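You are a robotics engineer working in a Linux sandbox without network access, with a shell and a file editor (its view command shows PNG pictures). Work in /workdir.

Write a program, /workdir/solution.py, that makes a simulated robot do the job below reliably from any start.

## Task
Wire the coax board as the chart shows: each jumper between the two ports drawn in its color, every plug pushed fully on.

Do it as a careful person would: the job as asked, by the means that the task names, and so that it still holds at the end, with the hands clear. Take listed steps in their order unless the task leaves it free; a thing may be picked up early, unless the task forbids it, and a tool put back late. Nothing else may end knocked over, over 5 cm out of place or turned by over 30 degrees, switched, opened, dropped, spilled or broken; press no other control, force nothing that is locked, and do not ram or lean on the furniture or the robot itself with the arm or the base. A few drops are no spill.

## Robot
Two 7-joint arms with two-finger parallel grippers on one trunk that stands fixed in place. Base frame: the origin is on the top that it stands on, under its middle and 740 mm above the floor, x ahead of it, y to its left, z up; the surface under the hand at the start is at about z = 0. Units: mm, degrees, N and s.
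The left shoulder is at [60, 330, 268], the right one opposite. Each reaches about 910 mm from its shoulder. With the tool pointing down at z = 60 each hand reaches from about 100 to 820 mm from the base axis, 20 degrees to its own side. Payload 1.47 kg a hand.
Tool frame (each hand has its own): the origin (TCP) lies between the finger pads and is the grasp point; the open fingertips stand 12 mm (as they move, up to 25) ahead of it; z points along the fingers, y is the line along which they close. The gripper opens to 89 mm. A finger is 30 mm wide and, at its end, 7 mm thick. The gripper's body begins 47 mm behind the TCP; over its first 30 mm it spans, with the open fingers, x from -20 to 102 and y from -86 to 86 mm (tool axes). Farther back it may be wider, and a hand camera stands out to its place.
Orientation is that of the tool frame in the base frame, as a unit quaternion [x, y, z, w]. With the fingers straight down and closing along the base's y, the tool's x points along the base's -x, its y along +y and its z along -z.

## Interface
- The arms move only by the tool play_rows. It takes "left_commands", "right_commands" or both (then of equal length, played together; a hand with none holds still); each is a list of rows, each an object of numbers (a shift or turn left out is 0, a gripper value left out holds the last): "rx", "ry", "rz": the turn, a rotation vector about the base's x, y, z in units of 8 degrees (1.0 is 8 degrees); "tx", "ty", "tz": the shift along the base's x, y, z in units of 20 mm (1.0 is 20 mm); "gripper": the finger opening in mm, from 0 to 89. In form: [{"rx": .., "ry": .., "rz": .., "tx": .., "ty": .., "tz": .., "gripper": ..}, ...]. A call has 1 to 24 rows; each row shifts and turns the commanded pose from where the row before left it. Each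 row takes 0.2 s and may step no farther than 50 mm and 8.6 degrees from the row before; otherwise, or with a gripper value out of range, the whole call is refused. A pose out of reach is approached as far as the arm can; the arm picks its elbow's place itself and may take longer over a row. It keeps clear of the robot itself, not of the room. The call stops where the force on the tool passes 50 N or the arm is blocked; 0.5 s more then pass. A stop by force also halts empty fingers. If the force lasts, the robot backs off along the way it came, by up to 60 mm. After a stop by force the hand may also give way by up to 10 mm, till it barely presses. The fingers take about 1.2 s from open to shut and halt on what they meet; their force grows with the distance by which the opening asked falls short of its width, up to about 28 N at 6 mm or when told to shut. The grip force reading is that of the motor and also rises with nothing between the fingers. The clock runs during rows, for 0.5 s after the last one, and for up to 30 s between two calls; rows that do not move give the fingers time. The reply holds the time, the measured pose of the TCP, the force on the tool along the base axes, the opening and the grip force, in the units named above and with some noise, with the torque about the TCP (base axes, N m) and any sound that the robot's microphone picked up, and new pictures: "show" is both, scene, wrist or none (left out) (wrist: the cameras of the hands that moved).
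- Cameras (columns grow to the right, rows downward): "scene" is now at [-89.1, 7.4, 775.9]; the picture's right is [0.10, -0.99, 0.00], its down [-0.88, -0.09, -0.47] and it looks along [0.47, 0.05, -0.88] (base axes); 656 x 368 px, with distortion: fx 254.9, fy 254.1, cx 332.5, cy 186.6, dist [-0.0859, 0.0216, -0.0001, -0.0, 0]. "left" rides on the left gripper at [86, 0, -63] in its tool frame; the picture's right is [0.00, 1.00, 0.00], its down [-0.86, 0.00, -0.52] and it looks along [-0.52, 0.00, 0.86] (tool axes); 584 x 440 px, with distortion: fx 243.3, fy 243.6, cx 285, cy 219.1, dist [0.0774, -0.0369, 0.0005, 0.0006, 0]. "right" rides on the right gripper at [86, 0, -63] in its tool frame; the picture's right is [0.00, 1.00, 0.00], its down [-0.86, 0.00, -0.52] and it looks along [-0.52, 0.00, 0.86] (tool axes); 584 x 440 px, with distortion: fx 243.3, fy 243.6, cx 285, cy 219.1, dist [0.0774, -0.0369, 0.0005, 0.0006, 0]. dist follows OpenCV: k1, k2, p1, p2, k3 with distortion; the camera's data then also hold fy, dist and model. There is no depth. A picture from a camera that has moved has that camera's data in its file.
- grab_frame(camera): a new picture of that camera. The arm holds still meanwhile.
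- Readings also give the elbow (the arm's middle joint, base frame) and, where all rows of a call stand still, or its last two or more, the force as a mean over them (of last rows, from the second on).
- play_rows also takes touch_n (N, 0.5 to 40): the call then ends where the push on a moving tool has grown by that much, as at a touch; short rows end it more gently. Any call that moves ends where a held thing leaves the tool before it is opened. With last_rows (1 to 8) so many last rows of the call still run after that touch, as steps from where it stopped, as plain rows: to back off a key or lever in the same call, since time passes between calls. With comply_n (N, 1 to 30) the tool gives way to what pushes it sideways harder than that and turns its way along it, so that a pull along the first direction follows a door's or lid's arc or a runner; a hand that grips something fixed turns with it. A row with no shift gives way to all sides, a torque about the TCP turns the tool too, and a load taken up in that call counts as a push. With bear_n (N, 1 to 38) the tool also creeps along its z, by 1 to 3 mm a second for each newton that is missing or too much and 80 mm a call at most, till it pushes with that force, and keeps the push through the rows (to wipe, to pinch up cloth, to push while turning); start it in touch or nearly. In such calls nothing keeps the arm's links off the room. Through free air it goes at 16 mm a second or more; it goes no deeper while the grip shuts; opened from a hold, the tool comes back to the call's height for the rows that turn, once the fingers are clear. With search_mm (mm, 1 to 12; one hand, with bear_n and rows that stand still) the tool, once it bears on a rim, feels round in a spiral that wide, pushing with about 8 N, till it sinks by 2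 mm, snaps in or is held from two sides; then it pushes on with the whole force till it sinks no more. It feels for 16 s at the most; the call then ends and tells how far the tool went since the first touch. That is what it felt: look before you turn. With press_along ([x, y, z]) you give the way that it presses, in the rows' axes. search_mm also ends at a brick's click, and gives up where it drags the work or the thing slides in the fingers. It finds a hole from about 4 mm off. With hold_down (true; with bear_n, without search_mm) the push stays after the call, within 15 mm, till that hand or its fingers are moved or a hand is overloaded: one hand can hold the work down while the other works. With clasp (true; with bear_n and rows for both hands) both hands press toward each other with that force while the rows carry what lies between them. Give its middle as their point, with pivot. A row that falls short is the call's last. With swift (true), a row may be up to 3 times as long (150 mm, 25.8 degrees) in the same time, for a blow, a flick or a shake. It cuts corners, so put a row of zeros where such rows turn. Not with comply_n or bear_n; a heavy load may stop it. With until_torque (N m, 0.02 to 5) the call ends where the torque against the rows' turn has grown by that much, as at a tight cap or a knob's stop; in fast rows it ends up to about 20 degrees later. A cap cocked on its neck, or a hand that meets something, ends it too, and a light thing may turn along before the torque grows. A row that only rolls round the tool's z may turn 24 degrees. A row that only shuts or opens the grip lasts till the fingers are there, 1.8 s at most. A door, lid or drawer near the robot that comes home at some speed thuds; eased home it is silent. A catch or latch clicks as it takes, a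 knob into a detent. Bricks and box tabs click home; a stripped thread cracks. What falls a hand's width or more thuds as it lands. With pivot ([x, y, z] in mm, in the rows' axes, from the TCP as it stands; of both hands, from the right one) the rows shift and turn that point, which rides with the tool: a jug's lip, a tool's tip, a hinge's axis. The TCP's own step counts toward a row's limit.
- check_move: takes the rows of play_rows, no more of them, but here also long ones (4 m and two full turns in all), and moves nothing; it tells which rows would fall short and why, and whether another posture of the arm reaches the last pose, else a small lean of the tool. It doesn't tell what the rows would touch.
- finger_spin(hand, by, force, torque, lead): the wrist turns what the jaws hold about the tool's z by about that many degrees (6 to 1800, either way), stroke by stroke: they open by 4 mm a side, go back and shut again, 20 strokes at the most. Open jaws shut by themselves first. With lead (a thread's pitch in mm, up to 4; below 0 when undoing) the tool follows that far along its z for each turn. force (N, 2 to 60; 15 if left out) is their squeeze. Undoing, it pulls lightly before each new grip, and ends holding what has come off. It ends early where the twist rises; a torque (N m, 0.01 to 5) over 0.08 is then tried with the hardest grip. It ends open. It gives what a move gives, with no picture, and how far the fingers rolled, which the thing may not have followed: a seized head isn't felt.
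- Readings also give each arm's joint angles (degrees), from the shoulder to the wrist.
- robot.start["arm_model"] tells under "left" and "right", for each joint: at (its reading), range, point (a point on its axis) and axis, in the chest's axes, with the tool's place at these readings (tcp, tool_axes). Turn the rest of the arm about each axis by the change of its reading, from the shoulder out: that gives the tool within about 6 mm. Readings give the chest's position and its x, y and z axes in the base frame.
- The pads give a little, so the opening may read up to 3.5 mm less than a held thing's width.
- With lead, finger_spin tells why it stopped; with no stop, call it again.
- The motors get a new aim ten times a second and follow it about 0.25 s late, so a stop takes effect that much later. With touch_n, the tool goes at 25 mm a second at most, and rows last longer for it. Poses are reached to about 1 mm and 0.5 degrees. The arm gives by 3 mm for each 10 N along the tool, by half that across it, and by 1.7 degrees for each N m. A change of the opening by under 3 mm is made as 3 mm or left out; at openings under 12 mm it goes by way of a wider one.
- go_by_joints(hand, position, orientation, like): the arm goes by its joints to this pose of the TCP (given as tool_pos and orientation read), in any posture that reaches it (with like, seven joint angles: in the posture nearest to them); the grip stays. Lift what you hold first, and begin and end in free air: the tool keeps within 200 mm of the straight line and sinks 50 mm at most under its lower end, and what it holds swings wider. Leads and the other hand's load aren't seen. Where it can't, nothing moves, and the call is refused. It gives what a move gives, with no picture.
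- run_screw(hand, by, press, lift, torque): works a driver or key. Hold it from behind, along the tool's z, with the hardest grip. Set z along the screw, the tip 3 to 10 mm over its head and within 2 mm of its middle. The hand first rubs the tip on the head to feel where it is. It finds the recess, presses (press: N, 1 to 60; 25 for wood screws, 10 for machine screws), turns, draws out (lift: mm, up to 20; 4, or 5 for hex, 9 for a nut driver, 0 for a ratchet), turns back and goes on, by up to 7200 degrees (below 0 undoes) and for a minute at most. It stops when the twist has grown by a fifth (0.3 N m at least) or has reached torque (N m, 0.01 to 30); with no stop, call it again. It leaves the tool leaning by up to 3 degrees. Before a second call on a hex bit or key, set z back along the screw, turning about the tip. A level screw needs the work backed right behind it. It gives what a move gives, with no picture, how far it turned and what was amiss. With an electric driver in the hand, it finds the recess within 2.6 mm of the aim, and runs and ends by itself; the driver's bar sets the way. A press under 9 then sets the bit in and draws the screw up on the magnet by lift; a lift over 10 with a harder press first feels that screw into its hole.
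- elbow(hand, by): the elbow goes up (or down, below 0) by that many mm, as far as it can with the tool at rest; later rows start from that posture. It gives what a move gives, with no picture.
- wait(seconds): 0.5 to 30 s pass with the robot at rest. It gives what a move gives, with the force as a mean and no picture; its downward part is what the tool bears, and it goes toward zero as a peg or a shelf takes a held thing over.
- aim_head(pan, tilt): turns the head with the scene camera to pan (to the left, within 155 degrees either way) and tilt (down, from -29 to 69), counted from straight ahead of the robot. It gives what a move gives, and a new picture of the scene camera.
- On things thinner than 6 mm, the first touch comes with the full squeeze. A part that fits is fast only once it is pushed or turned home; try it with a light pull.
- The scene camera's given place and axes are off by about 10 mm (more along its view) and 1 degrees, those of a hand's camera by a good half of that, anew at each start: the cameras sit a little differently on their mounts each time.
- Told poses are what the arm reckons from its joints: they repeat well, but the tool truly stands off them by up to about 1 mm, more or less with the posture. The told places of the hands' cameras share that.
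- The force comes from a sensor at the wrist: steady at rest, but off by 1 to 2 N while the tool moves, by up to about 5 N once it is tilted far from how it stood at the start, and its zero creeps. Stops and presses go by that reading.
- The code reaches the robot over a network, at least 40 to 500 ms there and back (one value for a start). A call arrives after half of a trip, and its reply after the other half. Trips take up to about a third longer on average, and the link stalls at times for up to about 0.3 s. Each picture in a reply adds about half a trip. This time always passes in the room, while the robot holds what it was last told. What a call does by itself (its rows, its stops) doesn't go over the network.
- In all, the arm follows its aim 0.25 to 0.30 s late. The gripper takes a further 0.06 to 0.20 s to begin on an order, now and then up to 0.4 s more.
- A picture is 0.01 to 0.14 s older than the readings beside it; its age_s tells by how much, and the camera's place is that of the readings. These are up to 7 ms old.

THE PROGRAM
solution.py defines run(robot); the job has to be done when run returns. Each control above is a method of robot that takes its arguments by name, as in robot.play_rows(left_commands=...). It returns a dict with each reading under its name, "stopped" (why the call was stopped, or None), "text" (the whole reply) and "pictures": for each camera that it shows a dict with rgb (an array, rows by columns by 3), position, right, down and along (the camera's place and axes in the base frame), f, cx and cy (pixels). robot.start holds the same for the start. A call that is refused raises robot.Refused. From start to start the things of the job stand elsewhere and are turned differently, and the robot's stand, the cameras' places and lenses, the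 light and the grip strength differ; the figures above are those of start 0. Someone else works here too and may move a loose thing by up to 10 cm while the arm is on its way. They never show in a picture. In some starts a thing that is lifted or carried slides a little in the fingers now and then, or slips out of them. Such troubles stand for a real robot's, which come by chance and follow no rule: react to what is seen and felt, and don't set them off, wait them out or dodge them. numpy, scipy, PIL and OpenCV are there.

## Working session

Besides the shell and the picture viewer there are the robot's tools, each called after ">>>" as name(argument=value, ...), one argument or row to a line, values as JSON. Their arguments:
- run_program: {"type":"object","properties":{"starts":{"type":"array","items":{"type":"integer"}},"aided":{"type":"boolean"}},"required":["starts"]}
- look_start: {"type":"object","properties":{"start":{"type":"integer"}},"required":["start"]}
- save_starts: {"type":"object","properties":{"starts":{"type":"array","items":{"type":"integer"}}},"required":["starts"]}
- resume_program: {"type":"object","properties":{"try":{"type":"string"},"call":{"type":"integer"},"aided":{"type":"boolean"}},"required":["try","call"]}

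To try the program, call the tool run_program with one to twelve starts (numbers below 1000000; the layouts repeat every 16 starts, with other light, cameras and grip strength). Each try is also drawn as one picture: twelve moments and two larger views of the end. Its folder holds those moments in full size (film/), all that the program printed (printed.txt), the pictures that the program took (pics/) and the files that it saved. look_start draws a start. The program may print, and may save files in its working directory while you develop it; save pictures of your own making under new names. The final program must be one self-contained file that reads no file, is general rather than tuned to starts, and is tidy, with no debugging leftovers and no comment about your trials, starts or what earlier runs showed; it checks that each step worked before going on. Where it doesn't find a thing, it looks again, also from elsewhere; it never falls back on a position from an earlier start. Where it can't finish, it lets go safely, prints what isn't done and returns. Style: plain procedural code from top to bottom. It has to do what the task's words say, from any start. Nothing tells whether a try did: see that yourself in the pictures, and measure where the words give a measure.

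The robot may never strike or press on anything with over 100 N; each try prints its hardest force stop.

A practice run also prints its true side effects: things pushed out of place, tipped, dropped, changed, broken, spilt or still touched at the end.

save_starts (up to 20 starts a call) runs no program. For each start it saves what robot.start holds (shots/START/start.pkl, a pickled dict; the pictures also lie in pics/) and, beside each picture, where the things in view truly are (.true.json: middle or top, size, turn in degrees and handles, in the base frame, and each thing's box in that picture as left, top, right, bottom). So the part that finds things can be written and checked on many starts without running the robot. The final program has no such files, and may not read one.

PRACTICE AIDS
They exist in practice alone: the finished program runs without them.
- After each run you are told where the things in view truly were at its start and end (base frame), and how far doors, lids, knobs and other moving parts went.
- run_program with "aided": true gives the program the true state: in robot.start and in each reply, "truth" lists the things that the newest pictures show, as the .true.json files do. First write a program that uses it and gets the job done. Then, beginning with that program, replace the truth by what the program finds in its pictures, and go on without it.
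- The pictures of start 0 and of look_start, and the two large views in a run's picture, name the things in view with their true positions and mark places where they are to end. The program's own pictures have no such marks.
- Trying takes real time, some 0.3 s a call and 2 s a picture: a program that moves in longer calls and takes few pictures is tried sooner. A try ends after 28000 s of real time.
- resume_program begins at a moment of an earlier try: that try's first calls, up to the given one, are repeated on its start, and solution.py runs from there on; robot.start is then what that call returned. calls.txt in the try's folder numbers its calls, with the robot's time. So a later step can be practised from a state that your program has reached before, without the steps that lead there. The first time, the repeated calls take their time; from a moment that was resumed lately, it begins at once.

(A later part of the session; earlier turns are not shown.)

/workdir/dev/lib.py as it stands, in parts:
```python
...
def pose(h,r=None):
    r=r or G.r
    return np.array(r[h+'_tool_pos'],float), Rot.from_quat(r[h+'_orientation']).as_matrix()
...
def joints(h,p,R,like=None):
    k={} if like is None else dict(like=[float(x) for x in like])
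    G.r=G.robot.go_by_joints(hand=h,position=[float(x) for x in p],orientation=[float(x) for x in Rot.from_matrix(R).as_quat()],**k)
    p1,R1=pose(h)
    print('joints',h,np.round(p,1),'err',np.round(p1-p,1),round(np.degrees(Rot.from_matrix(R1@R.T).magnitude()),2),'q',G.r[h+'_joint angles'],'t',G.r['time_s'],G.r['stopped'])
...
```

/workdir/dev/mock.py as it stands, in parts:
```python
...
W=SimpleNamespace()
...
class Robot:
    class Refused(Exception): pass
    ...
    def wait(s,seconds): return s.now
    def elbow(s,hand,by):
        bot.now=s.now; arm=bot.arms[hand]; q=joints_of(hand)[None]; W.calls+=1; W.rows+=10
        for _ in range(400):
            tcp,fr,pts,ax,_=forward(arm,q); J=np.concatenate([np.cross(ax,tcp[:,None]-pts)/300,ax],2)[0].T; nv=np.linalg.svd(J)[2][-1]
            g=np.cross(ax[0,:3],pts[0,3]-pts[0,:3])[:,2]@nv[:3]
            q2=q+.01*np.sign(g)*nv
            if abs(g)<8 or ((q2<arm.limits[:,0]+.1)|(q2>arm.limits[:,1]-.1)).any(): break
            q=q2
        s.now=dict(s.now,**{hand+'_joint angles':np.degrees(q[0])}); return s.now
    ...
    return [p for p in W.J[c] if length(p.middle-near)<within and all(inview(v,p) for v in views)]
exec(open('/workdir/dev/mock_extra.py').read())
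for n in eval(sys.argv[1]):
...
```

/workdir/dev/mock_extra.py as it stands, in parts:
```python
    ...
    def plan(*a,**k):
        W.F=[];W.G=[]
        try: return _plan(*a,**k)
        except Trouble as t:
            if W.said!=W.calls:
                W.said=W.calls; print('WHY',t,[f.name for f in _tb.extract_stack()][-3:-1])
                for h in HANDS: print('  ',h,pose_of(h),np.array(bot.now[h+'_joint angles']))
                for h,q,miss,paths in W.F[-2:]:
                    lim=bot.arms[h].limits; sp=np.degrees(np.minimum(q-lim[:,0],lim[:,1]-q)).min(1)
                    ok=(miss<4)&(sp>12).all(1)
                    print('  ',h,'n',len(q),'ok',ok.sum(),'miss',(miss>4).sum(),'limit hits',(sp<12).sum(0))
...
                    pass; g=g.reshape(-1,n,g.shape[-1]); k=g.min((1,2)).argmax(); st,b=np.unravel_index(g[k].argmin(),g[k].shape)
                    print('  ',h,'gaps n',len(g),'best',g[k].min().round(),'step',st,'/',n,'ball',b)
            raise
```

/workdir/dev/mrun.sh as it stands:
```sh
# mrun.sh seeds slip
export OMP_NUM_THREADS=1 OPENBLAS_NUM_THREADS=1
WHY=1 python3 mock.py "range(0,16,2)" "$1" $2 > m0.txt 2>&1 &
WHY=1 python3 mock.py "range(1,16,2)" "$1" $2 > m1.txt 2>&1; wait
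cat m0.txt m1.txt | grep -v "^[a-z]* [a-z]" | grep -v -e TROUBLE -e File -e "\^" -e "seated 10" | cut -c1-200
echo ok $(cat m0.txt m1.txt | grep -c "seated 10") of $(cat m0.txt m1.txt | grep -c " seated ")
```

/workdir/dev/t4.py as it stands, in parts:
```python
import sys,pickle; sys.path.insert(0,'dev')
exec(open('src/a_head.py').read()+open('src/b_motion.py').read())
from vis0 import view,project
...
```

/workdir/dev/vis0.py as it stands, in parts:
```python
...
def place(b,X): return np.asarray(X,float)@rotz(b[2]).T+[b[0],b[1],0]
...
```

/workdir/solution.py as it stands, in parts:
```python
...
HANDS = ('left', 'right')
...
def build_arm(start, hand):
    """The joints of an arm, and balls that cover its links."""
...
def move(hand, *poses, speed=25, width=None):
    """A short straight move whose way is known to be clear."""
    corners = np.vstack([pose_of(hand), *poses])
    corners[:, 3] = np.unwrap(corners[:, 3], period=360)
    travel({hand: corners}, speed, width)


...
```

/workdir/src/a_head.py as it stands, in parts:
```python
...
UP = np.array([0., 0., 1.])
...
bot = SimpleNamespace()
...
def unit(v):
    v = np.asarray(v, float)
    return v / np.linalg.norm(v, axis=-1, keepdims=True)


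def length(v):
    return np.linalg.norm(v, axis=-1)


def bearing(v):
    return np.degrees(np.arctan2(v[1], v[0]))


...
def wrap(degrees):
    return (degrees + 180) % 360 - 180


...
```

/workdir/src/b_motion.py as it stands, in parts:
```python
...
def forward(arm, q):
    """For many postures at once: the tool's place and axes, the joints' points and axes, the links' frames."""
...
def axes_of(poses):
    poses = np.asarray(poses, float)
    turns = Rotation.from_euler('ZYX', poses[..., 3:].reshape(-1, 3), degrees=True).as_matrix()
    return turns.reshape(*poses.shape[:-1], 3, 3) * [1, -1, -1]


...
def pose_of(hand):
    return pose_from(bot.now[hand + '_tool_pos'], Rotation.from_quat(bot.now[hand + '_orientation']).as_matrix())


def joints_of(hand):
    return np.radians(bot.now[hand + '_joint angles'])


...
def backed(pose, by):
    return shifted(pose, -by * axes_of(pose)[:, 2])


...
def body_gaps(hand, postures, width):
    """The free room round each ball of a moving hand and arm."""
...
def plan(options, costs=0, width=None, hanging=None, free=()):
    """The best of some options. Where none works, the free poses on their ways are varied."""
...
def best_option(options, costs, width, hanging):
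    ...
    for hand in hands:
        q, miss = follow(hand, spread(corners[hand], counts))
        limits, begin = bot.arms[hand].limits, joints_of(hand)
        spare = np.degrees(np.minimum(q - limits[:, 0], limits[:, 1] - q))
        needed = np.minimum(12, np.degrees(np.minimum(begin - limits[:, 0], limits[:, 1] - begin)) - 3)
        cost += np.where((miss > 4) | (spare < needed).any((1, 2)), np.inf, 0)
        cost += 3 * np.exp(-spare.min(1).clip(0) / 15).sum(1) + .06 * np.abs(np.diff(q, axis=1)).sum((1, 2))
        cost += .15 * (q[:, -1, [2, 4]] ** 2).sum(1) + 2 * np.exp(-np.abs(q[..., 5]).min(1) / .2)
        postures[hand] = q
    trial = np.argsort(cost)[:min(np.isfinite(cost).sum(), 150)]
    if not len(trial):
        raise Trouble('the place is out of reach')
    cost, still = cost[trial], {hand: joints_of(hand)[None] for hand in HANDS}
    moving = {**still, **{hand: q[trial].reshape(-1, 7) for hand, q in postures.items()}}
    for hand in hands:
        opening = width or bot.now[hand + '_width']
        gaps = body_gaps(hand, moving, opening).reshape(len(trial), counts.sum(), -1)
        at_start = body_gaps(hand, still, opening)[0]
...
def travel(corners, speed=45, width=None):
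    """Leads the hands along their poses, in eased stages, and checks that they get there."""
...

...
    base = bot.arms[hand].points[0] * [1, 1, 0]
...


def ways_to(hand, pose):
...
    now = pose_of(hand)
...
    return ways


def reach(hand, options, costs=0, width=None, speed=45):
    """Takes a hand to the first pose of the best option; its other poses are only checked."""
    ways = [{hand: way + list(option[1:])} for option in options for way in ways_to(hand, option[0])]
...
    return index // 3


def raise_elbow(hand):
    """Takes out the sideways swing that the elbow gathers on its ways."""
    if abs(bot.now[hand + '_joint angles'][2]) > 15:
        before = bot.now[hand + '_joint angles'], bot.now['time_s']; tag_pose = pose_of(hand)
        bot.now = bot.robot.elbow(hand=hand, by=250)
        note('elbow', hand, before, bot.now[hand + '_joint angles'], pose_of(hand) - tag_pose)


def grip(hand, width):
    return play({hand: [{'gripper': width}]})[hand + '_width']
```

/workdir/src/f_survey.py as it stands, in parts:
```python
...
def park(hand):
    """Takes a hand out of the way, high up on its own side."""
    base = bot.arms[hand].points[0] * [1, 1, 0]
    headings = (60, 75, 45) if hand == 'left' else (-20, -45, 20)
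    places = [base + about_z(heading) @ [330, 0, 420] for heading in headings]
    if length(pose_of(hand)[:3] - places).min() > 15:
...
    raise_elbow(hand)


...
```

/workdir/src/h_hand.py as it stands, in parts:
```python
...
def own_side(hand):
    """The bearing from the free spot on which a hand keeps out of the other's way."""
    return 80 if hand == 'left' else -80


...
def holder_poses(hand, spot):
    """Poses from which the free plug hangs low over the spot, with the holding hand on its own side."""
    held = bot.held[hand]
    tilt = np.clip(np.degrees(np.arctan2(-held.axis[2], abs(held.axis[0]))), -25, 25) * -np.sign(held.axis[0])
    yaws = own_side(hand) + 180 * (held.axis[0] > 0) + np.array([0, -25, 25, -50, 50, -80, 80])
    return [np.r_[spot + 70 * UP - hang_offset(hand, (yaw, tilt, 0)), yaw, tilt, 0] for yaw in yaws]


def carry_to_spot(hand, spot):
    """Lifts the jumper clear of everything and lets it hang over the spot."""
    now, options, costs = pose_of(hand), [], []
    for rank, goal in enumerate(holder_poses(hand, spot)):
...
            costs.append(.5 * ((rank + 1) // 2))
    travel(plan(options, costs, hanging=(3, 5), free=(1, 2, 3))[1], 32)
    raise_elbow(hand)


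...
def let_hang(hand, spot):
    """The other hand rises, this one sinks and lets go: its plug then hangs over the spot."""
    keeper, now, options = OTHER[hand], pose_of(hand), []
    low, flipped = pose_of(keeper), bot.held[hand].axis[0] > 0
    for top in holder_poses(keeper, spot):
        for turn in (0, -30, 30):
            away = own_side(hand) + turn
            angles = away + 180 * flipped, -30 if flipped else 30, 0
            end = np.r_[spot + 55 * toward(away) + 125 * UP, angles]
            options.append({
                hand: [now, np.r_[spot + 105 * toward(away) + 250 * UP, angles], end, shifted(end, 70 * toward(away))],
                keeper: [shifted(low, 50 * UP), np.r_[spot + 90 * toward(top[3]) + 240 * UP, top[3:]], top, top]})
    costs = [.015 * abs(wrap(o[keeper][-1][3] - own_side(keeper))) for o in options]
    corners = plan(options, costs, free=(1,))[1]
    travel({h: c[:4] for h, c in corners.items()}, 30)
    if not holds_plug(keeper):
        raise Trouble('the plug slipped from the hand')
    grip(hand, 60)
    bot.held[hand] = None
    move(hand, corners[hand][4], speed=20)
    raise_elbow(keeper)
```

```bash
cd /workdir && python3 - <<'E'
def sub(f,a,b):
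    s=open(f).read(); assert s.count(a)==1,(f,a,s.count(a)); open(f,'w').write(s.replace(a,b))
sub('src/f_survey.py',"else (-20, -45, -70, -95, -120)","else (-20, -45, 20)")
sub('src/f_survey.py',"""        reach(hand, [[np.r_[place, bearing(place - base) + turn, 0, 0]] for place in places for turn in (-50, 0, 50)])
""","""        reach(hand, [[np.r_[place, bearing(place - base) + turn, 0, 0]] for place in places for turn in (-100, -50, 0, 50, 100)],
              np.repeat([0, 0, 15], 5))
""")
s=open('src/b_motion.py').read()
a=s.index('def ways_to'); b=s.index('def raise_elbow')
s=s[:a]+'''def round_base(hand, places, height, radius):
    """Three places at one height that lead from over one place round the arm's base to over another."""
    base = bot.arms[hand].points[0] * [1, 1, 0]
    first, last = (place[:3] * [1, 1, 0] - base for place in places)
    return [base + unit(way) * np.clip(length(way), radius, 650) + height * UP for way in (first, (first + last) / 2, last)]


def ways_to(hand, pose):
    """Four corners each of a direct way to a pose and of two that rise and swing out first."""
    now = pose_of(hand)
    ways = [[now, now, now, pose]]
    for height, radius in ((max(now[2], pose[2]) + 40, 0), (max(now[2], pose[2], 400), 330)):
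        first, middle, last = round_base(hand, (now, pose), height, radius)
        ways.append([np.r_[first, now[3], now[4] * (radius == 0), 0], np.r_[middle, now[3], 0, 0],
                     np.r_[last, pose[3], pose[4] * (radius == 0), 0], pose])
    return ways


def reach(hand, options, costs=0, width=None, speed=45):
    """Takes a hand to the first pose of the best option; its other poses are only checked."""
    ways = [{hand: way + list(option[1:])} for option in options for way in ways_to(hand, option[0])]
    index, corners = plan(ways, np.repeat(np.broadcast_to(costs, len(options)), 3), width, free=(0, 1, 2))
    travel({hand: corners[hand][:5]}, speed, width)
    return index // 3


'''+s[b:]
open('src/b_motion.py','w').write(s)
s=open('src/h_hand.py').read()
a=s.index("    base = bot.arms[hand].points[0] * [1, 1, 0]\n    outward = now"); b=s.index("            costs.append(.5 * ((rank")
s=s[:a]+'''    for rank, goal in enumerate(holder_poses(hand, spot)):
        for radius in (0, 260, 340):
            first, middle, last = round_base(hand, (now, goal), 480, radius)
            options.append({hand: [backed(now, 50), np.r_[first[:2], max(now[2], 200), now[3], now[4] / 2, 0],
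                                   np.r_[first, now[3], 0, 0], np.r_[middle, now[3], 0, 0], np.r_[last, goal[3:]], goal]})
'''+s[b:]
open('src/h_hand.py','w').write(s)
sub('dev/mock_extra.py',"                for h,g in W.G:\n                    n=W.F[0][1].shape[1];","                for h,g in W.G[-2:]:\n                    n=W.F[-1][1].shape[1]\n                    if len(g)%n: continue\n                    pass;")
sub('dev/mock_extra.py',"in W.F:\n","in W.F[-2:]:\n")
E
cd dev && sh mrun.sh [0,1,2] 0
```

```text
WHY the place is out of reach ['wire', 'let_hang']
   left [ 185. -102.   79.   49.   41.   -1.] [-45. -35. 101. 140.  92.  70.  44.]
   right [ 185. -174.  407.  -80.    0.    0.] [ 46. -50.   2. 126.   2. 104. 128.]
   right n 289 ok 0 miss 120 limit hits [ 39 156   0 289   0  51 125]
   left n 289 ok 208 miss 11 limit hits [ 0  2  3  9  0  0 68]
0 0 seated 0 calls 36 sim 123 cpu 15 [ 55.  54. 101. 146.  92. 107. 149.] [119.  50.  42. 149.  26. 113. 141.]
WHY there is no clear way ['wire', 'let_hang']
   left [ 185. -104.   80.   34.   35.   -2.] [-49. -37. 104. 132.  80.  73.  40.]
   right [ 185. -174.  407.  -80.    0.    0.] [ 60. -50.  -4. 126.  -3. 104. 137.]
   right n 289 ok 5 miss 112 limit hits [ 52 157   0 284   0  61 126]
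   left n 289 ok 212 miss 13 limit hits [ 0  2  2  7  0  0 63]
   right gaps n 2 best -67.0 step 11 / 52 ball 12
   left gaps n 2 best -67.0 step 11 / 52 ball 21
WHY the place is out of reach ['hang_views', 'reach']
   left [215. -37. 407.  55.   0.   0.] [ 32. -16.  29. 102.   7.  92. 115.]
   right [ 370. -217.  420.  -80.    0.    0.] [ 169.   28. -159.  110.   10.   97.   89.]
   right n 163 ok 0 miss 11 limit hits [163  64 123 121   0   2  54]
   right n 166 ok 0 miss 7 limit hits [166  84 130 131   0   2  56]
WHY the place is out of reach ['hang_views', 'reach']
   left [185. -24. 407.  80.   0.   0.] [ 45. -19.  20. 106.   6.  93. 144.]
   right [ 370. -217.  420.  -80.    0.    0.] [ 169.   28. -159.  110.   10.   97.   89.]
   right n 175 ok 0 miss 11 limit hits [175  67 128 130   0   1  47]
   right n 172 ok 0 miss 16 limit hits [172  74 135 127   0   6  62]
WHY the place is out of reach ['hang_views', 'reach']
   left [185. -24. 407.  80.   0.   0.] [ 45. -19.  20. 106.   6.  93. 144.]
   right [ 370. -217.  420.  -80.    0.    0.] [ 169.   28. -159.  110.   10.   97.   89.]
   right n 169 ok 0 miss 12 limit hits [169  67 135 132   0   5  49]
   right n 171 ok 0 miss 16 limit hits [171  76 143 141   0   3  65]
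WHY the place is out of reach ['hang_views', 'reach']
   left [185. -24. 407.  80.   0.   0.] [ 45. -19.  20. 106.   6.  93. 144.]
   right [ 370. -217.  420.  -80.    0.    0.] [ 169.   28. -159.  110.   10.   97.   89.]
   right n 165 ok 0 miss 11 limit hits [165  77 125 126   0   5  50]
   right n 165 ok 0 miss 14 limit hits [165  69 125 123   0   3  46]
WHY the place is out of reach ['hang_views', 'reach']
   left [185. -24. 407.  80.   0.   0.] [ 45. -19.  20. 106.   7.  93. 144.]
   right [ 370. -217.  420.  -80.    0.    0.] [ 169.   28. -159.  110.   10.   97.   89.]
   right n 173 ok 0 miss 17 limit hits [173  79 143 138   0   7  58]
   right n 171 ok 0 miss 7 limit hits [171  70 135 135   0   2  54]
0 1 seated 2 calls 86 sim 276 cpu 20 [ 62.  69. 104. 157.  80. 116. 149.] [170.  83. 159. 169. 106. 120. 154.]
WHY the place is out of reach ['wire', 'let_hang']
   left [ 184. -101.   79.   47.   42.   -4.] [-43. -35. 100. 141.  95.  69.  41.]
   right [ 185. -174.  407.  -80.    0.    0.] [ 44. -50.   3. 126.   3. 104. 127.]
   right n 292 ok 0 miss 125 limit hits [ 38 157   0 292   0  54 130]
   left n 292 ok 210 miss 11 limit hits [ 0  2  2  9  0  0 69]
0 2 seated 0 calls 32 sim 107 cpu 15 [ 55.  54. 100. 147.  95. 107. 149.] [ 76.  50.  25. 152.  29. 105. 130.]
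WHY the place is out of reach ['hang_views', 'reach']
   left [225. 616. 420.  10.   0.  -0.] [-169.   42.  139.  108.  -27.  105.  -19.]
   right [ 357. -283.  407.  -80.    0.    0.] [-11. -33.  13. 116.   7.  96.  81.]
   left n 144 ok 0 miss 85 limit hits [142  29 133  51   2   7  47]
   left n 136 ok 0 miss 80 limit hits [135  19 126  43   2   4  34]
WHY the place is out of reach ['hang_views', 'reach']
   left [225. 616. 420.  10.   0.  -0.] [-169.   42.  139.  108.  -27.  105.  -19.]
   right [ 357. -283.  407.  -80.    0.    0.] [-11. -33.  13. 116.   7.  96.  81.]
   left n 144 ok 0 miss 84 limit hits [143  21 133  50   0   3  40]
   left n 152 ok 0 miss 90 limit hits [151  36 136  56   3   8  52]
WHY there is no clear way ['hang_views', 'reach']
   left [225. 616. 420.  10.   0.  -0.] [-169.   42.  139.  108.  -27.  105.  -19.]
   right [ 357. -283.  407.  -80.    0.    0.] [-11. -33.  13. 116.   7.  96.  81.]
   left n 144 ok 0 miss 73 limit hits [142  23 135  38   0   4  52]
   left n 131 ok 0 miss 78 limit hits [128  19 123  46   2   5  48]
   left gaps n 1 best -64.0 step 72 / 74 ball 35
WHY the place is out of reach ['hang_views', 'reach']
   left [225. 616. 420.  10.   0.  -0.] [-169.   42.  139.  108.  -27.  105.  -19.]
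   right [ 357. -283.  407.  -80.    0.    0.] [-13. -33.  14. 116.   8.  96.  80.]
   left n 149 ok 0 miss 87 limit hits [148  23 136  47   0   4  51]
   left n 144 ok 0 miss 85 limit hits [140  26 133  50   2   7  47]
WHY there is no clear way ['hang_views', 'reach']
   left [225. 616. 420.  10.   0.  -0.] [-169.   42.  139.  108.  -27.  105.  -19.]
   right [ 357. -283.  407.  -80.    0.    0.] [-13. -33.  14. 116.   8.  96.  80.]
   left n 139 ok 0 miss 90 limit hits [138  22 126  47   2   7  41]
   left n 144 ok 0 miss 84 limit hits [143  21 134  50   0   3  40]
   left gaps n 1 best -69.0 step 73 / 75 ball 35
WHY the place is out of reach ['hang_views', 'reach']
   left [225. 616. 420.  10.   0.  -0.] [-169.   42.  139.  108.  -27.  105.  -19.]
   right [ 357. -283.  407.  -80.    0.    0.] [-13. -33.  14. 116.   8.  96.  80.]
   left n 135 ok 1 miss 81 limit hits [134  26 121  46   2   9  39]
   left n 144 ok 0 miss 73 limit hits [142  22 134  39   0   4  53]
   left gaps n 1 best -65.0 step 60 / 74 ball 35
WHY the place is out of reach ['hang_views', 'reach']
   left [225. 616. 420.  10.   0.  -0.] [-169.   42.  139.  108.  -27.  105.  -19.]
   right [ 357. -283.  407.  -80.    0.    0.] [-13. -33.  14. 116.   8.  96.  80.]
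   left n 137 ok 0 miss 82 limit hits [131  22 126  35   2   5  49]
   left n 141 ok 0 miss 70 limit hits [138  25 134  39   1   6  38]
WHY the place is out of reach ['hang_views', 'reach']
   left [225. 616. 420.  10.   0.  -0.] [-169.   42.  139.  108.  -27.  105.  -19.]
   right [ 357. -283.  407.  -80.    0.    0.] [-13. -33.  14. 116.   8.  96.  80.]
   left n 135 ok 0 miss 80 limit hits [135  23 121  50   3   9  48]
   left n 149 ok 0 miss 83 limit hits [147  20 141  43   1   2  50]
2 2 seated 6 calls 167 sim 552 cpu 16 [169.  88. 162. 158.  98. 126. 160.] [ 86.  59.  44. 164.  60. 110. 129.]
   miss left [12.]
WHY the place is out of reach ['hang_views', 'reach']
   left [225. 616. 420.  10.  -0.  -0.] [-169.   42.  139.  108.  -27.  105.  -19.]
   right [ 317. -205.  407.  100.    0.    0.] [ 27. -34.  -0. 118.  -0.  96. -74.]
   left n 133 ok 0 miss 40 limit hits [133  21 123  22   0   7  28]
   left n 139 ok 0 miss 59 limit hits [139  23 123  31   2   8  21]
WHY there is no clear way ['wire', 'carry_to_ports']
   left [254. -70. 361. 130.  25.   0.] [ -97.   26.  167.  128.  -17.   55. -153.]
   right [ 316. -142.   80.  -35.   30.   -0.] [  6.  -1.  16. 146.  30.  57.  35.]
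   left n 207 ok 0 miss 14 limit hits [ 50  35 207 141   0   5  86]
   right n 207 ok 109 miss 51 limit hits [ 4 18  2 32  2  1 53]
   left gaps n 1 best 8.0 step 71 / 72 ball 3
   right gaps n 1 best -24.0 step 71 / 72 ball 39
WHY the place is out of reach ['pick_at', 'reach']
   left [ 142.  573.  131. -120.  -35.    0.] [-149.   85.  103.  131.  -50.  120. -127.]
   right [ 370. -443.  420. -120.    0.    0.] [ -9. -26.  -7. 110.  -3.  96. 104.]
   left n 147 ok 0 miss 70 limit hits [145  83  67 107   0  31  45]
   left n 148 ok 0 miss 52 limit hits [147  81  59  99   1  25  50]
    112 pick left the place is out of reach
WHY there is no clear way ['look_twice', 'reach']
   left [225. 616. 420. -40.   0.   0.] [-169.   42.  139.  108.  -27.  105.  -69.]
   right [ 370. -443.  420. -120.    0.    0.] [ -9. -26.  -7. 110.  -3.  96. 104.]
   right n 149 ok 4 miss 140 limit hits [ 4  4 13 75  0  3 89]
   right n 150 ok 5 miss 134 limit hits [ 5  0 15 64  0  3 83]
   right gaps n 4 best -41.0 step 98 / 99 ball 11
   right gaps n 5 best -41.0 step 98 / 99 ball 11
    116 pick right there is no clear way
WHY the place is out of reach ['pick_at', 'reach']
   left [  97.  562.  131. -120.  -35.    0.] [-161.   75.  103.  137.  -48.  115. -138.]
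   right [ 370. -443.  420. -120.    0.    0.] [ -9. -26.  -7. 110.  -3.  96. 104.]
   left n 144 ok 0 miss 65 limit hits [144  71  68  96   0  30  63]
   left n 160 ok 0 miss 79 limit hits [160  89  91 125   0  39  64]
    118 pick left the place is out of reach
WHY the place is out of reach ['look_twice', 'reach']
   left [293. 563. 420. -55.   0.   0.] [-169.   35.  145.  109.  -20.  100.  -78.]
   right [ 370. -443.  420. -120.    0.    0.] [ -9. -26.  -7. 110.  -3.  96. 104.]
   right n 129 ok 2 miss 123 limit hits [ 1  4 12 71  0  1 68]
   right n 127 ok 0 miss 118 limit hits [ 0  3 12 60  0  5 80]
   right gaps n 4 best -62.0 step 95 / 96 ball 9
    122 pick right the place is out of reach
WHY the place is out of reach ['pick_at', 'reach']
   left [ 142.  573.  131. -120.  -35.    0.] [-154.   62.   99.  134.  -42.  104. -141.]
   right [ 370. -443.  420.  -70.    0.    0.] [  0. -27. -14. 110.  -6.  96.  57.]
   left n 150 ok 0 miss 67 limit hits [150  69  75 110   0  34  67]
   left n 159 ok 0 miss 60 limit hits [159  65  90 124   1  30  77]
    129 pick left the place is out of reach
WHY there is no clear way ['look_twice', 'reach']
   left [293. 563. 420. -55.   0.   0.] [-169.   35.  145.  109.  -20.  101.  -78.]
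   right [ 370. -443.  420.  -70.    0.    0.] [  0. -27. -14. 110.  -6.  96.  57.]
   right n 147 ok 1 miss 146 limit hits [ 0  2 12 81  0  1 48]
   right n 145 ok 13 miss 130 limit hits [ 0  4 16 71  0  1 51]
   right gaps n 13 best -41.0 step 94 / 95 ball 11
    133 pick right there is no clear way
WHY the place is out of reach ['pick_at', 'reach']
   left [  97.  562.  131. -120.  -35.    0.] [-164.   62.  102.  138.  -43.  106. -146.]
   right [ 370. -443.  420.  -70.    0.    0.] [  0. -27. -14. 110.  -6.  96.  57.]
   left n 144 ok 0 miss 71 limit hits [144  75  83 110   0  30  75]
   left n 141 ok 0 miss 64 limit hits [141  75  77 108   0  30  75]
    135 pick left the place is out of reach
WHY the place is out of reach ['park', 'reach']
   left [ 117.  596.  239. -120.  -35.    0.] [-158.   56.  110.  121.  -33.  117. -148.]
   right [ 370. -443.  420.  -70.    0.    0.] [  0. -27. -14. 110.  -6.  96.  57.]
   left n 168 ok 0 miss 18 limit hits [152   1  76  15   0  15  94]
   left n 167 ok 0 miss 17 limit hits [148   3  73  22   0  15  84]
    136 pick right the place is out of reach
WHY the place is out of reach ['pick_at', 'reach']
   left [ 142.  573.  131. -120.  -35.    0.] [-156.   53.   98.  134.  -38.   99. -146.]
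   right [ 370. -443.  420.  -70.    0.    0.] [  0. -27. -14. 110.  -6.  96.  57.]
   left n 157 ok 0 miss 64 limit hits [157  61  83 110   0  31  89]
   left n 167 ok 0 miss 72 limit hits [167  74  92 126   1  32  89]
    139 pick left the place is out of reach
WHY there is no clear way ['look_twice', 'reach']
   left [293. 563. 420.  -5.   0.  -0.] [-169.   35.  145.  109.  -20.  100.  -28.]
   right [ 370. -443.  420.  -70.    0.    0.] [  0. -27. -14. 110.  -6.  96.  57.]
   right n 140 ok 6 miss 128 limit hits [ 0  1  4 73  0  3 62]
   right n 158 ok 4 miss 142 limit hits [ 2  2 11 77  0  3 68]
   right gaps n 4 best -41.0 step 94 / 95 ball 11
    144 pick right there is no clear way
WHY the place is out of reach ['pick_at', 'reach']
   left [  97.  562.  131. -120.  -35.    0.] [-159.   83.  104.  136.  -50.  120. -134.]
   right [ 370. -443.  420.  -70.    0.    0.] [  0. -27. -14. 110.  -6.  96.  57.]
   left n 142 ok 0 miss 54 limit hits [140  74  67 102   0  18  71]
   left n 153 ok 0 miss 75 limit hits [150  91  68 108   0  31  61]
    147 pick left the place is out of reach
WHY there is no clear way ['look_twice', 'reach']
   left [293. 563. 420. -55.   0.   0.] [-169.   35.  145.  109.  -20.  100.  -78.]
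   right [ 370. -443.  420.  -70.    0.    0.] [  0. -27. -14. 110.  -6.  96.  57.]
   right n 161 ok 7 miss 152 limit hits [ 1  5 16 97  0  2 57]
   right n 141 ok 10 miss 128 limit hits [ 0  3 24 70  0  3 49]
   right gaps n 10 best -62.0 step 77 / 78 ball 9
    151 pick right there is no clear way
WHY the place is out of reach ['pick_at', 'reach']
   left [ 142.  573.  131. -120.  -35.    0.] [-155.   55.   98.  134.  -39.  100. -146.]
   right [ 370. -443.  420.  -20.    0.    0.] [ -4. -26. -11. 110.  -5.  96.   6.]
   left n 152 ok 0 miss 59 limit hits [151  68  84 120   0  24  81]
   left n 146 ok 0 miss 60 limit hits [146  56  82 111   1  28  63]
    158 pick left the place is out of reach
WHY the place is out of reach ['park', 'reach']
   left [ 162.  608.  239. -120.  -35.    0.] [-150.   49.  105.  117.  -30.  113. -148.]
   right [ 370. -443.  420.  -20.    0.    0.] [ -4. -26. -11. 110.  -5.  96.   6.]
   left n 156 ok 0 miss 17 limit hits [139   0  64  10   1  15  83]
   left n 161 ok 0 miss 12 limit hits [147   0  78  14   0   7  78]
    159 pick right the place is out of reach
WHY the place is out of reach ['pick_at', 'reach']
   left [ 142.  546.  131. -150.  -35.    0.] [-151.   56.  105.  142.  -46.  105. -160.]
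   right [ 370. -443.  420.  -20.    0.    0.] [ -4. -26. -11. 110.  -5.  96.   6.]
   left n 135 ok 0 miss 73 limit hits [134  80  79 103   0  29  96]
   left n 133 ok 0 miss 68 limit hits [130  69  75 104   0  29  87]
    161 pick left the place is out of reach
WHY there is no clear way ['look_twice', 'reach']
   left [293. 563. 420. -55.   0.   0.] [-169.   35.  145.  109.  -20.  101.  -78.]
   right [ 370. -443.  420.  -20.    0.    0.] [ -4. -26. -11. 110.  -5.  96.   6.]
   right n 172 ok 10 miss 155 limit hits [ 0  6 22 89  0  1 58]
   right n 155 ok 8 miss 142 limit hits [ 0  1 20 82  0  8 45]
   right gaps n 8 best -71.0 step 74 / 77 ball 16
    165 pick right there is no clear way
WHY the place is out of reach ['pick_at', 'reach']
   left [ 142.  573.  131. -120.  -35.    0.] [-158.   40.   97.  136.  -31.   92. -155.]
   right [ 370. -443.  420.  -20.    0.    0.] [ -4. -26. -11. 110.  -5.  96.   6.]
   left n 155 ok 0 miss 72 limit hits [155  75  93 128   0  31  96]
   left n 142 ok 0 miss 53 limit hits [142  48  76 104   0  20  88]
    171 pick left the place is out of reach
WHY there is no clear way ['look_twice', 'reach']
   left [225. 616. 420. -40.   0.   0.] [ -76.  -26.   11.  110.    5.   96. -106.]
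   right [ 370. -443.  420.  -20.    0.    0.] [ -4. -26. -11. 110.  -5.  96.   6.]
   right n 159 ok 7 miss 149 limit hits [ 0  5 19 79  0  2 56]
   right n 165 ok 4 miss 159 limit hits [  0   3  19 104   0   6  44]
   right gaps n 4 best -89.0 step 69 / 71 ball 19
    175 pick right there is no clear way
   miss left [16.]
   LIMIT left [-191.   39.   99.  149.  -24.   77.   40.] ['pick_at', 'reach', 'travel']
   LIMIT left [-189.   37.   92.  156.  -28.   67.   40.] ['pick_at', 'move', 'travel']
   LIMIT left [-187.   37.   88.  158.  -30.   64.   41.] ['wire', 'pick_up', 'pick_at']
   LIMIT left [-187.   37.   88.  158.  -30.   64.   41.] ['pick_up', 'pick_at', 'grip']
WHY the place is out of reach ['wire', 'carry_to_spot']
   left [ 92. 499.  31. 104.  35.  -0.] [-187.   37.   88.  158.  -30.   64.   41.]
   right [ 370. -443.  420. -120.    0.    0.] [-10. -26.  -7. 110.  -3.  96. 103.]
   left n 82 ok 0 miss 16 limit hits [82  5 76 10  0  7  6]
   left n 73 ok 0 miss 5 limit hits [73  1 71  5  0  3  1]
12 2 seated 4 calls 114 sim 371 cpu 11 [191.  75. 154. 165.  83. 121. 140.] [ 90.  61.  43. 169.  55. 109. 138.]
WHY the place is out of reach ['wire', 'carry_to_spot']
   left [350. 520.  26. -92.   0.   0.] [-126.   77.   89.  147.  -84.   79.  -72.]
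   right [ 370. -443.  420.   80.    0.    0.] [ -4. -26. -11. 110.  -5.  96. -94.]
   left n 201 ok 0 miss 201 limit hits [ 7  0 78 73  0  3 87]
   left n 195 ok 0 miss 195 limit hits [ 8  0 71 78  0  6 72]
11 0 seated 2 calls 74 sim 235 cpu 9 [169.  81. 140. 159.  95. 122. 144.] [ 80.  58.  53. 156.  50. 106. 144.]
11 1 seated 2 calls 74 sim 235 cpu 9 [169.  81. 140. 159. 104. 122. 144.] [ 85.  58.  54. 156.  46. 106. 144.]
WHY the place is out of reach ['wire', 'carry_to_spot']
   left [347. 529.  26. -92.   0.   0.] [-127.   78.   89.  147.  -84.   80.  -73.]
   right [ 370. -443.  420. -120.    0.    0.] [ -4. -26. -11. 110.  -5.  96. 106.]
   left n 201 ok 0 miss 201 limit hits [ 7  0 80 75  0  5 88]
   left n 195 ok 0 miss 195 limit hits [ 8  0 74 74  0  5 71]
11 2 seated 2 calls 73 sim 231 cpu 9 [169.  81. 140. 159.  98. 122. 144.] [ 82.  59.  39. 161.  91. 121. 144.]
WHY the place is out of reach ['wire', 'carry_to_ports']
   left [276. -74. 361. 130.  25.  -0.] [ -98.   23.  165.  126.  -16.   54. -156.]
   right [ 336. -148.   80.  -65.   32.    0.] [ 16.  -5.   1. 153.  46.  47.  46.]
   left n 189 ok 0 miss 25 limit hits [ 53  18 189 105   0   4 101]
   right n 189 ok 78 miss 60 limit hits [ 0 15  4 50  1  0 50]
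ok 40 of 48
```

```bash
cd /workdir && cat src/[a-y]_*.py > solution.py && cat >> solution.py <<'E'
def note(*a): pass
def run(robot):
    bot.robot, bot.now, bot.head = robot, robot.start, robot.start['pictures']['scene']['position']
    bot.arms = {hand: build_arm(robot.start, hand) for hand in HANDS}
    bot.board, bot.chart, bot.loose, bot.random, bot.seated = np.array([316,248,0.]), np.array([491,203,-5.]), [], np.random.default_rng(0), set()
    np.set_printoptions(precision=0,suppress=True)
    def say(s,h):
        print(s,np.array(bot.now[h+'_joint angles']),pose_of(h),round(bot.now['time_s'],1),str(bot.now.get('stopped'))[:70])
    def el(h,by):
        try: bot.now=robot.elbow(hand=h,by=by); say('el%d'%by,h)
        except robot.Refused as e: print('refused',str(e)[:150])
    def gbj(h,like):
        try: bot.now=robot.go_by_joints(hand=h,position=list(bot.now[h+'_tool_pos']),orientation=list(bot.now[h+'_orientation']),like=like); say('gbj%s'%like[:3],h)
        except robot.Refused as e: print('refused',str(e)[:150])
    h='right'
    move(h,np.r_[pose_of(h)[:2],420,pose_of(h)[3:]],speed=45)
    move(h,np.array([470,-200,420,-20,0,0.]),np.array([370,-443,420,-20,0,0.]),speed=45); say('at',h)
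    el(h,250); el(h,-60); el(h,250)
    gbj(h,[-20,-26,0,110,0,96,0]); gbj(h,[40,-40,-50,110,-30,96,20]); gbj(h,[-20,-26,0,110,0,96,0])
    gbj(h,[160,26,170,110,0,96,0]); el(h,250); gbj(h,[-20,-26,0,110,0,96,0])
    move(h,np.array([500,-400,330,-20,0,0.]),np.array([300,-700,330,-20,0,0.]),speed=45); say('at',h); el(h,250)
    b=round(bearing(pose_of(h)[:2]-[60,-330])); gbj(h,[b,0,0,105,0,75,-30])
E
```

```text
(no output)
```

>>> run_program(
  starts=[1],
  aided=true,
)

```text
start 1: the program crashed; ended at 8 s after 2 calls; force stops 0; side effects: none; picture: runs/014_start1/film.png
truly, at the start (base frame, mm): orange coax jumper middle [138.0, -124.0, 3.0]; orange coax plug middle [135.0, -18.0, 7.0], turned 65.0 degrees; orange coax plug middle [182.0, -27.0, 7.0], turned 18.0 degrees; white coax jumper middle [370.0, 595.0, 3.0]; white coax plug middle [298.0, 516.0, 7.0], turned -20.0 degrees; white coax plug middle [340.0, 493.0, 7.0], turned 145.0 degrees; red coax jumper middle [185.0, 658.0, 3.0]; red coax plug middle [262.0, 584.0, 7.0], turned -153.0 degrees; blue coax jumper middle [323.0, -101.0, 3.0]; blue coax plug middle [347.0, 3.0, 7.0], turned 17.0 degrees; blue coax plug middle [390.0, -17.0, 7.0], turned -15.0 degrees; green coax jumper middle [537.0, 581.0, 3.0]; green coax plug middle [469.0, 499.0, 7.0], turned -17.0 degrees; green coax plug middle [512.0, 478.0, 7.0], turned 148.0 degrees; wiring chart middle [587.0, 195.0, 133.0], turned -94.0 degrees
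truly, at the end (base frame, mm): orange coax jumper middle [138.0, -124.0, 3.0]; orange coax plug middle [135.0, -18.0, 7.0], turned 65.0 degrees; orange coax plug middle [182.0, -27.0, 7.0], turned 18.0 degrees; white coax jumper middle [370.0, 595.0, 3.0]; white coax plug middle [298.0, 516.0, 7.0], turned -20.0 degrees; white coax plug middle [340.0, 493.0, 7.0], turned 145.0 degrees; red coax jumper middle [185.0, 658.0, 3.0]; red coax plug middle [222.0, 558.0, 7.0], turned 53.0 degrees; red coax plug middle [262.0, 584.0, 7.0], turned -153.0 degrees; blue coax jumper middle [323.0, -101.0, 3.0]; blue coax plug middle [347.0, 3.0, 7.0], turned 17.0 degrees; blue coax plug middle [390.0, -17.0, 7.0], turned -15.0 degrees; green coax jumper middle [537.0, 581.0, 3.0]; green coax plug middle [469.0, 499.0, 7.0], turned -17.0 degrees; green coax plug middle [512.0, 478.0, 7.0], turned 148.0 degrees; wiring chart middle [587.0, 195.0, 133.0], turned -94.0 degrees
Traceback (most recent call last):
  File "solution.py", line 1279, in run
    move(h,np.array([470,-200,420,-20,0,0.]),np.array([370,-443,420,-20,0,0.]),speed=45); say('at',h)
    ~~~~^^^^^^^^^^^^^^^^^^^^^^^^^^^^^^^^^^^^^^^^^^^^^^^^^^^^^^^^^^^^^^^^^^^^^^^^^^^^^^^^
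  File "solution.py", line 394, in move
    travel({hand: corners}, speed, width)
    ~~~~~~^^^^^^^^^^^^^^^^^^^^^^^^^^^^^^^
  File "solution.py", line 387, in travel
    raise Trouble('the ' + hand + ' hand fell short')
<run_path>.Trouble: the right hand fell short
```

```bash
cd /workdir && python3 - <<'E'
s=open('solution.py').read()
s=s.replace("move(h,np.array([470,-200,420,-20,0,0.]),np.array([370,-443,420,-20,0,0.]),speed=45)","reach(h,[[np.array([370,-443,420,-20,0,0.])]])")
open('solution.py','w').write(s)
E
```

```text
(no output)
```

>>> run_program(
  starts=[1],
  aided=true,
)

```text
start 1: the program ran to its end; ended at 31 s after 15 calls; force stops 0; side effects: none; picture: runs/015_start1/film.png
truly, at the start (base frame, mm): orange coax jumper middle [138.0, -124.0, 3.0]; orange coax plug middle [135.0, -18.0, 7.0], turned 65.0 degrees; orange coax plug middle [182.0, -27.0, 7.0], turned 18.0 degrees; white coax jumper middle [370.0, 595.0, 3.0]; white coax plug middle [298.0, 516.0, 7.0], turned -20.0 degrees; white coax plug middle [340.0, 493.0, 7.0], turned 145.0 degrees; red coax jumper middle [185.0, 658.0, 3.0]; red coax plug middle [262.0, 584.0, 7.0], turned -153.0 degrees; blue coax jumper middle [323.0, -101.0, 3.0]; blue coax plug middle [347.0, 3.0, 7.0], turned 17.0 degrees; blue coax plug middle [390.0, -17.0, 7.0], turned -15.0 degrees; green coax jumper middle [537.0, 581.0, 3.0]; green coax plug middle [469.0, 499.0, 7.0], turned -17.0 degrees; green coax plug middle [512.0, 478.0, 7.0], turned 148.0 degrees; wiring chart middle [587.0, 195.0, 133.0], turned -94.0 degrees
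truly, at the end (base frame, mm): orange coax jumper middle [138.0, -124.0, 3.0]; orange coax plug middle [135.0, -18.0, 7.0], turned 65.0 degrees; orange coax plug middle [182.0, -27.0, 7.0], turned 18.0 degrees; white coax jumper middle [370.0, 595.0, 3.0]; white coax plug middle [298.0, 516.0, 7.0], turned -20.0 degrees; white coax plug middle [340.0, 493.0, 7.0], turned 145.0 degrees; red coax jumper middle [185.0, 658.0, 3.0]; red coax plug middle [262.0, 584.0, 7.0], turned -153.0 degrees; blue coax jumper middle [323.0, -101.0, 3.0]; blue coax plug middle [347.0, 3.0, 7.0], turned 17.0 degrees; blue coax plug middle [390.0, -17.0, 7.0], turned -15.0 degrees; green coax jumper middle [537.0, 581.0, 3.0]; green coax plug middle [469.0, 499.0, 7.0], turned -17.0 degrees; green coax plug middle [512.0, 478.0, 7.0], turned 148.0 degrees; wiring chart middle [587.0, 195.0, 133.0], turned -94.0 degrees
at [  1. -26. -14. 110.  -6.  96.   7.] [ 370. -442.  420.  -20.    0.   -0.] 11.7 None
el250 [  1. -27. -14. 110.  -6.  96.   7.] [ 370. -442.  420.  -20.    0.   -0.] 12.8 None
el-60 [ 61. -48. -43. 107. -32. 109.  37.] [ 370. -442.  420.  -20.    0.   -0.] 14.6 None
el250 [ 17. -30. -25. 109. -12.  98.  14.] [ 370. -442.  420.  -20.   -0.   -0.] 16.2 None
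gbj[-20, -26, 0] [-19. -26.  -0. 110.  -0.  96.   0.] [ 370. -442.  419.  -20.   -0.   -0.] 17.8 None
gbj[40, -40, -50] [ 38. -36. -36. 109. -21. 101.  24.] [ 370. -442.  419.  -20.   -0.   -0.] 19.9 None
gbj[-20, -26, 0] [-19. -26.  -0. 110.  -0.  95.   0.] [ 370. -442.  419.  -19.   -0.   -0.] 21.9 None
refused it found no way there; nothing moved
el250 [-19. -26.  -0. 110.  -0.  95.   0.] [ 370. -442.  420.  -19.   -0.   -0.] 23.1 None
gbj[-20, -26, 0] [-19. -26.  -0. 110.  -0.  95.   0.] [ 370. -442.  420.  -19.   -0.   -0.] 24.0 None
at [-32.  -8. -23. 108.  -3.  79. -34.] [ 300. -700.  330.  -20.   -0.    0.] 28.8 None
el250 [-32.  -8. -23. 108.  -3.  79. -34.] [ 300. -700.  330.  -20.    0.    0.] 29.8 None
gbj[-57, 0, 0] [-53.  -7.  -4. 108.  -0.  79. -37.] [ 300. -700.  330.  -20.    0.    0.] 31.1 None
```

```bash
cd /workdir && python3 - <<'E'
def sub(f,a,b):
    s=open(f).read(); assert s.count(a)==1,(f,a,s.count(a)); open(f,'w').write(s.replace(a,b))
s=open('src/b_motion.py').read()
a=s.index('def raise_elbow'); b=s.index('def grip(')
s=s[:a]+s[b:]
a=s.index('def reach(')
s=s[:a]+'''def raise_elbow(hand):
    """Takes out the sideways swing that the elbow gathers on its ways, if the hand is in free air."""
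    arm, now, q = bot.arms[hand], pose_of(hand), joints_of(hand)
    if abs(q[2]) < .3 or now[2] < 200:
        return

    def errors(joints):
        tcp, frame = forward(arm, joints[None])[:2]
        return np.r_[(tcp[0] - now[:3]) / 300, (frame[0] - axes_of(now)).ravel(), joints[2] / 10]

    guess = np.r_[wrap(np.degrees(q[0] + q[2])) * np.pi / 180, q[1] * np.cos(q[2]), 0, q[3], 0, q[5:]]
    low, high = arm.limits[:, 0] + .15, arm.limits[:, 1] - .15
    upright = least_squares(errors, guess.clip(low + .01, high - .01), bounds=(low, high), max_nfev=30).x
    still = {name: joints_of(name)[None] for name in HANDS}
    gaps = body_gaps(hand, {**still, hand: np.linspace(q, upright, 12)}, bot.now[hand + '_width'])
    if (gaps >= np.minimum(gaps[0] - 4, 15)).all():
        try:
            bot.now = bot.robot.go_by_joints(hand=hand, position=list(bot.now[hand + '_tool_pos']), like=np.degrees(upright).tolist(),
                                             orientation=list(bot.now[hand + '_orientation']))
            note('elbow', hand, np.degrees(q).round(), np.degrees(upright - joints_of(hand)).round())
        except bot.robot.Refused:
            bot.now = bot.robot.elbow(hand=hand, by=200)


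'''+s[a:]
open('src/b_motion.py','w').write(s)
sub('src/b_motion.py','''    ways = [{hand: way + list(option[1:])}''','''    raise_elbow(hand)
    ways = [{hand: way + list(option[1:])}''')
sub('src/b_motion.py',"        postures[hand] = q\n","        cost += 4 * (np.abs(q[..., 2]).max(1) / 1.5) ** 4\n        postures[hand] = q\n")
sub('src/h_hand.py','''        for turn in (0, -30, 30):
            away = own_side(hand) + turn
            angles = away + 180 * flipped, -30 if flipped else 30, 0
''','''        for turn, tilt in ((0, 30), (-30, 30), (30, 30), (0, 12), (-45, 12), (45, 12)):
            away = own_side(hand) + turn
            angles = away + 180 * flipped, -tilt if flipped else tilt, 0
''')
sub('dev/mock.py',"    def elbow(s,hand,by):\n",'''    def go_by_joints(s,hand,position,orientation,like):
        bot.now=s.now; W.calls+=1; W.rows+=10
        if abs(s.now[hand+'_joint angles'][2])>130: raise s.Refused()
        tcp,fr=forward(bot.arms[hand],np.radians(like)[None])[:2]
        if length(tcp[0]-position)>8: print('   badlike',np.array(like),np.array(s.now[hand+'_joint angles'])); return s.now
        s.now=dict(s.now,**{hand+'_joint angles':np.array(like)}); return s.now
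    def elbow(s,hand,by):
        return s.now
''')
sub('dev/mock_extra.py',"if W.said!=W.calls:","if W.said!=id(W.rng) and _tb.extract_stack()[-3].name not in ('look_at','look_twice'):")
sub('dev/mock_extra.py',"W.said=W.calls;","W.said=id(W.rng);")
sub('dev/mrun.sh',"| cut -c1-200","| cut -c1-150 | head -40")
E
cd dev && sh mrun.sh [0,1,2] 0
```

```text
WHY the place is out of reach ['park', 'reach']
   left [ 277.  148.  187. -160.   37.    0.] [ 69.  -5.   9. 145. 135. -56. 129.]
   right [351. -13. 181. -95.  37.   0.] [ 28. -16.  13. 150.  62.  32.  86.]
   left n 202 ok 0 miss 56 limit hits [ 14  12   9  52 151 202  41]
   left n 208 ok 0 miss 58 limit hits [ 12  13  11  49 163 208  33]
0 0 seated 6 calls 151 sim 515 cpu 21 [ 85.  68.  98. 163. 137. 125. 163.] [ 98.  72.  50. 169.  91. 110. 143.]
WHY there is no clear way ['hang_views', 'reach']
   left [ 185.  -24.  407. -100.    0.    0.] [ 71. -18.   0. 106.   0.  92. -29.]
   right [ 370. -217.  420.  120.    0.    0.] [  20.  -26.   -0.  110.   -0.   96. -100.]
   right n 144 ok 29 miss 8 limit hits [  0  41   0 109   0   7  64]
   right n 148 ok 24 miss 7 limit hits [  0  32   0 119   1   7  75]
   right gaps n 24 best -18.0 step 73 / 83 ball 40
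0 1 seated 6 calls 172 sim 584 cpu 23 [ 80.  72.  95. 163.  93. 125. 163.] [107.  62.  63. 169. 130. 110. 137.]
WHY the place is out of reach ['wire', 'carry_to_spot']
   left [203. -26.  30. -91. -20.   0.] [-28. -27. 103. 152.  91.  29. -95.]
   right [ 370. -443.  420.  -70.    0.    0.] [-20. -25.  -0. 110.  -0.  96.  50.]
   left n 209 ok 0 miss 209 limit hits [ 0  0  2 67  0  5  9]
   left n 206 ok 0 miss 206 limit hits [ 0  0  2 80  0  4  6]
2 0 seated 0 calls 32 sim 101 cpu 8 [ 60.  48. 103. 159.  91. 102. 167.] [ 86.  58.  43. 136.  33. 110. 129.]
   miss left [20.]
WHY the place is out of reach ['wire', 'carry_to_spot']
   left [191. -36.  30. -91. -20.   0.] [-25. -31. 103. 151.  92.  32. -92.]
   right [ 370. -443.  420.  -70.    0.    0.] [-20. -25.  -0. 110.  -0.  96.  50.]
   left n 208 ok 0 miss 208 limit hits [ 0  0  2 78  0  4  8]
   left n 206 ok 0 miss 206 limit hits [ 0  0  2 75  0  3  6]
2 2 seated 0 calls 32 sim 101 cpu 8 [ 60.  48. 103. 159.  92. 103. 167.] [ 86.  58.  43. 136.  33. 110. 129.]
   miss left [10.]
   miss left [12.]
   LIMIT left [  19.   -9.   46.  145.   11.   22. -181.] ['hang_views', 'move', 'travel']
   LIMIT left [ -29.  -28.  101.  149.  -14.   -3. -108.] ['wire', 'take_hanging', 'travel']
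   LIMIT left [  19.   -9.   46.  145.   11.   22. -181.] ['hang_views', 'move', 'travel']
   LIMIT left [ -34.  -27.  104.  156.   -8.  -19. -130.] ['wire', 'take_hanging', 'travel']
   LIMIT left [  19.   -9.   46.  145.   11.   22. -181.] ['hang_views', 'move', 'travel']
   LIMIT left [ -31.  -29.  100.  154.  -14.  -14. -126.] ['wire', 'take_hanging', 'travel']
   LIMIT left [   8.   -7.   55.  143.    9.   22. -181.] ['hang_views', 'move', 'travel']
   miss left [14.]
   LIMIT left [  12.    9.   43.  140.  -84.    8. -101.] ['wire', 'take_hanging', 'travel']
   miss left [15.]
   LIMIT left [  20.  -10.   45.  146.   10.   22. -180.] ['hang_views', 'move', 'travel']
   LIMIT left [ -31.  -23.  102.  144.  -24.    9. -104.] ['wire', 'take_hanging', 'travel']
ok 41 of 48
```

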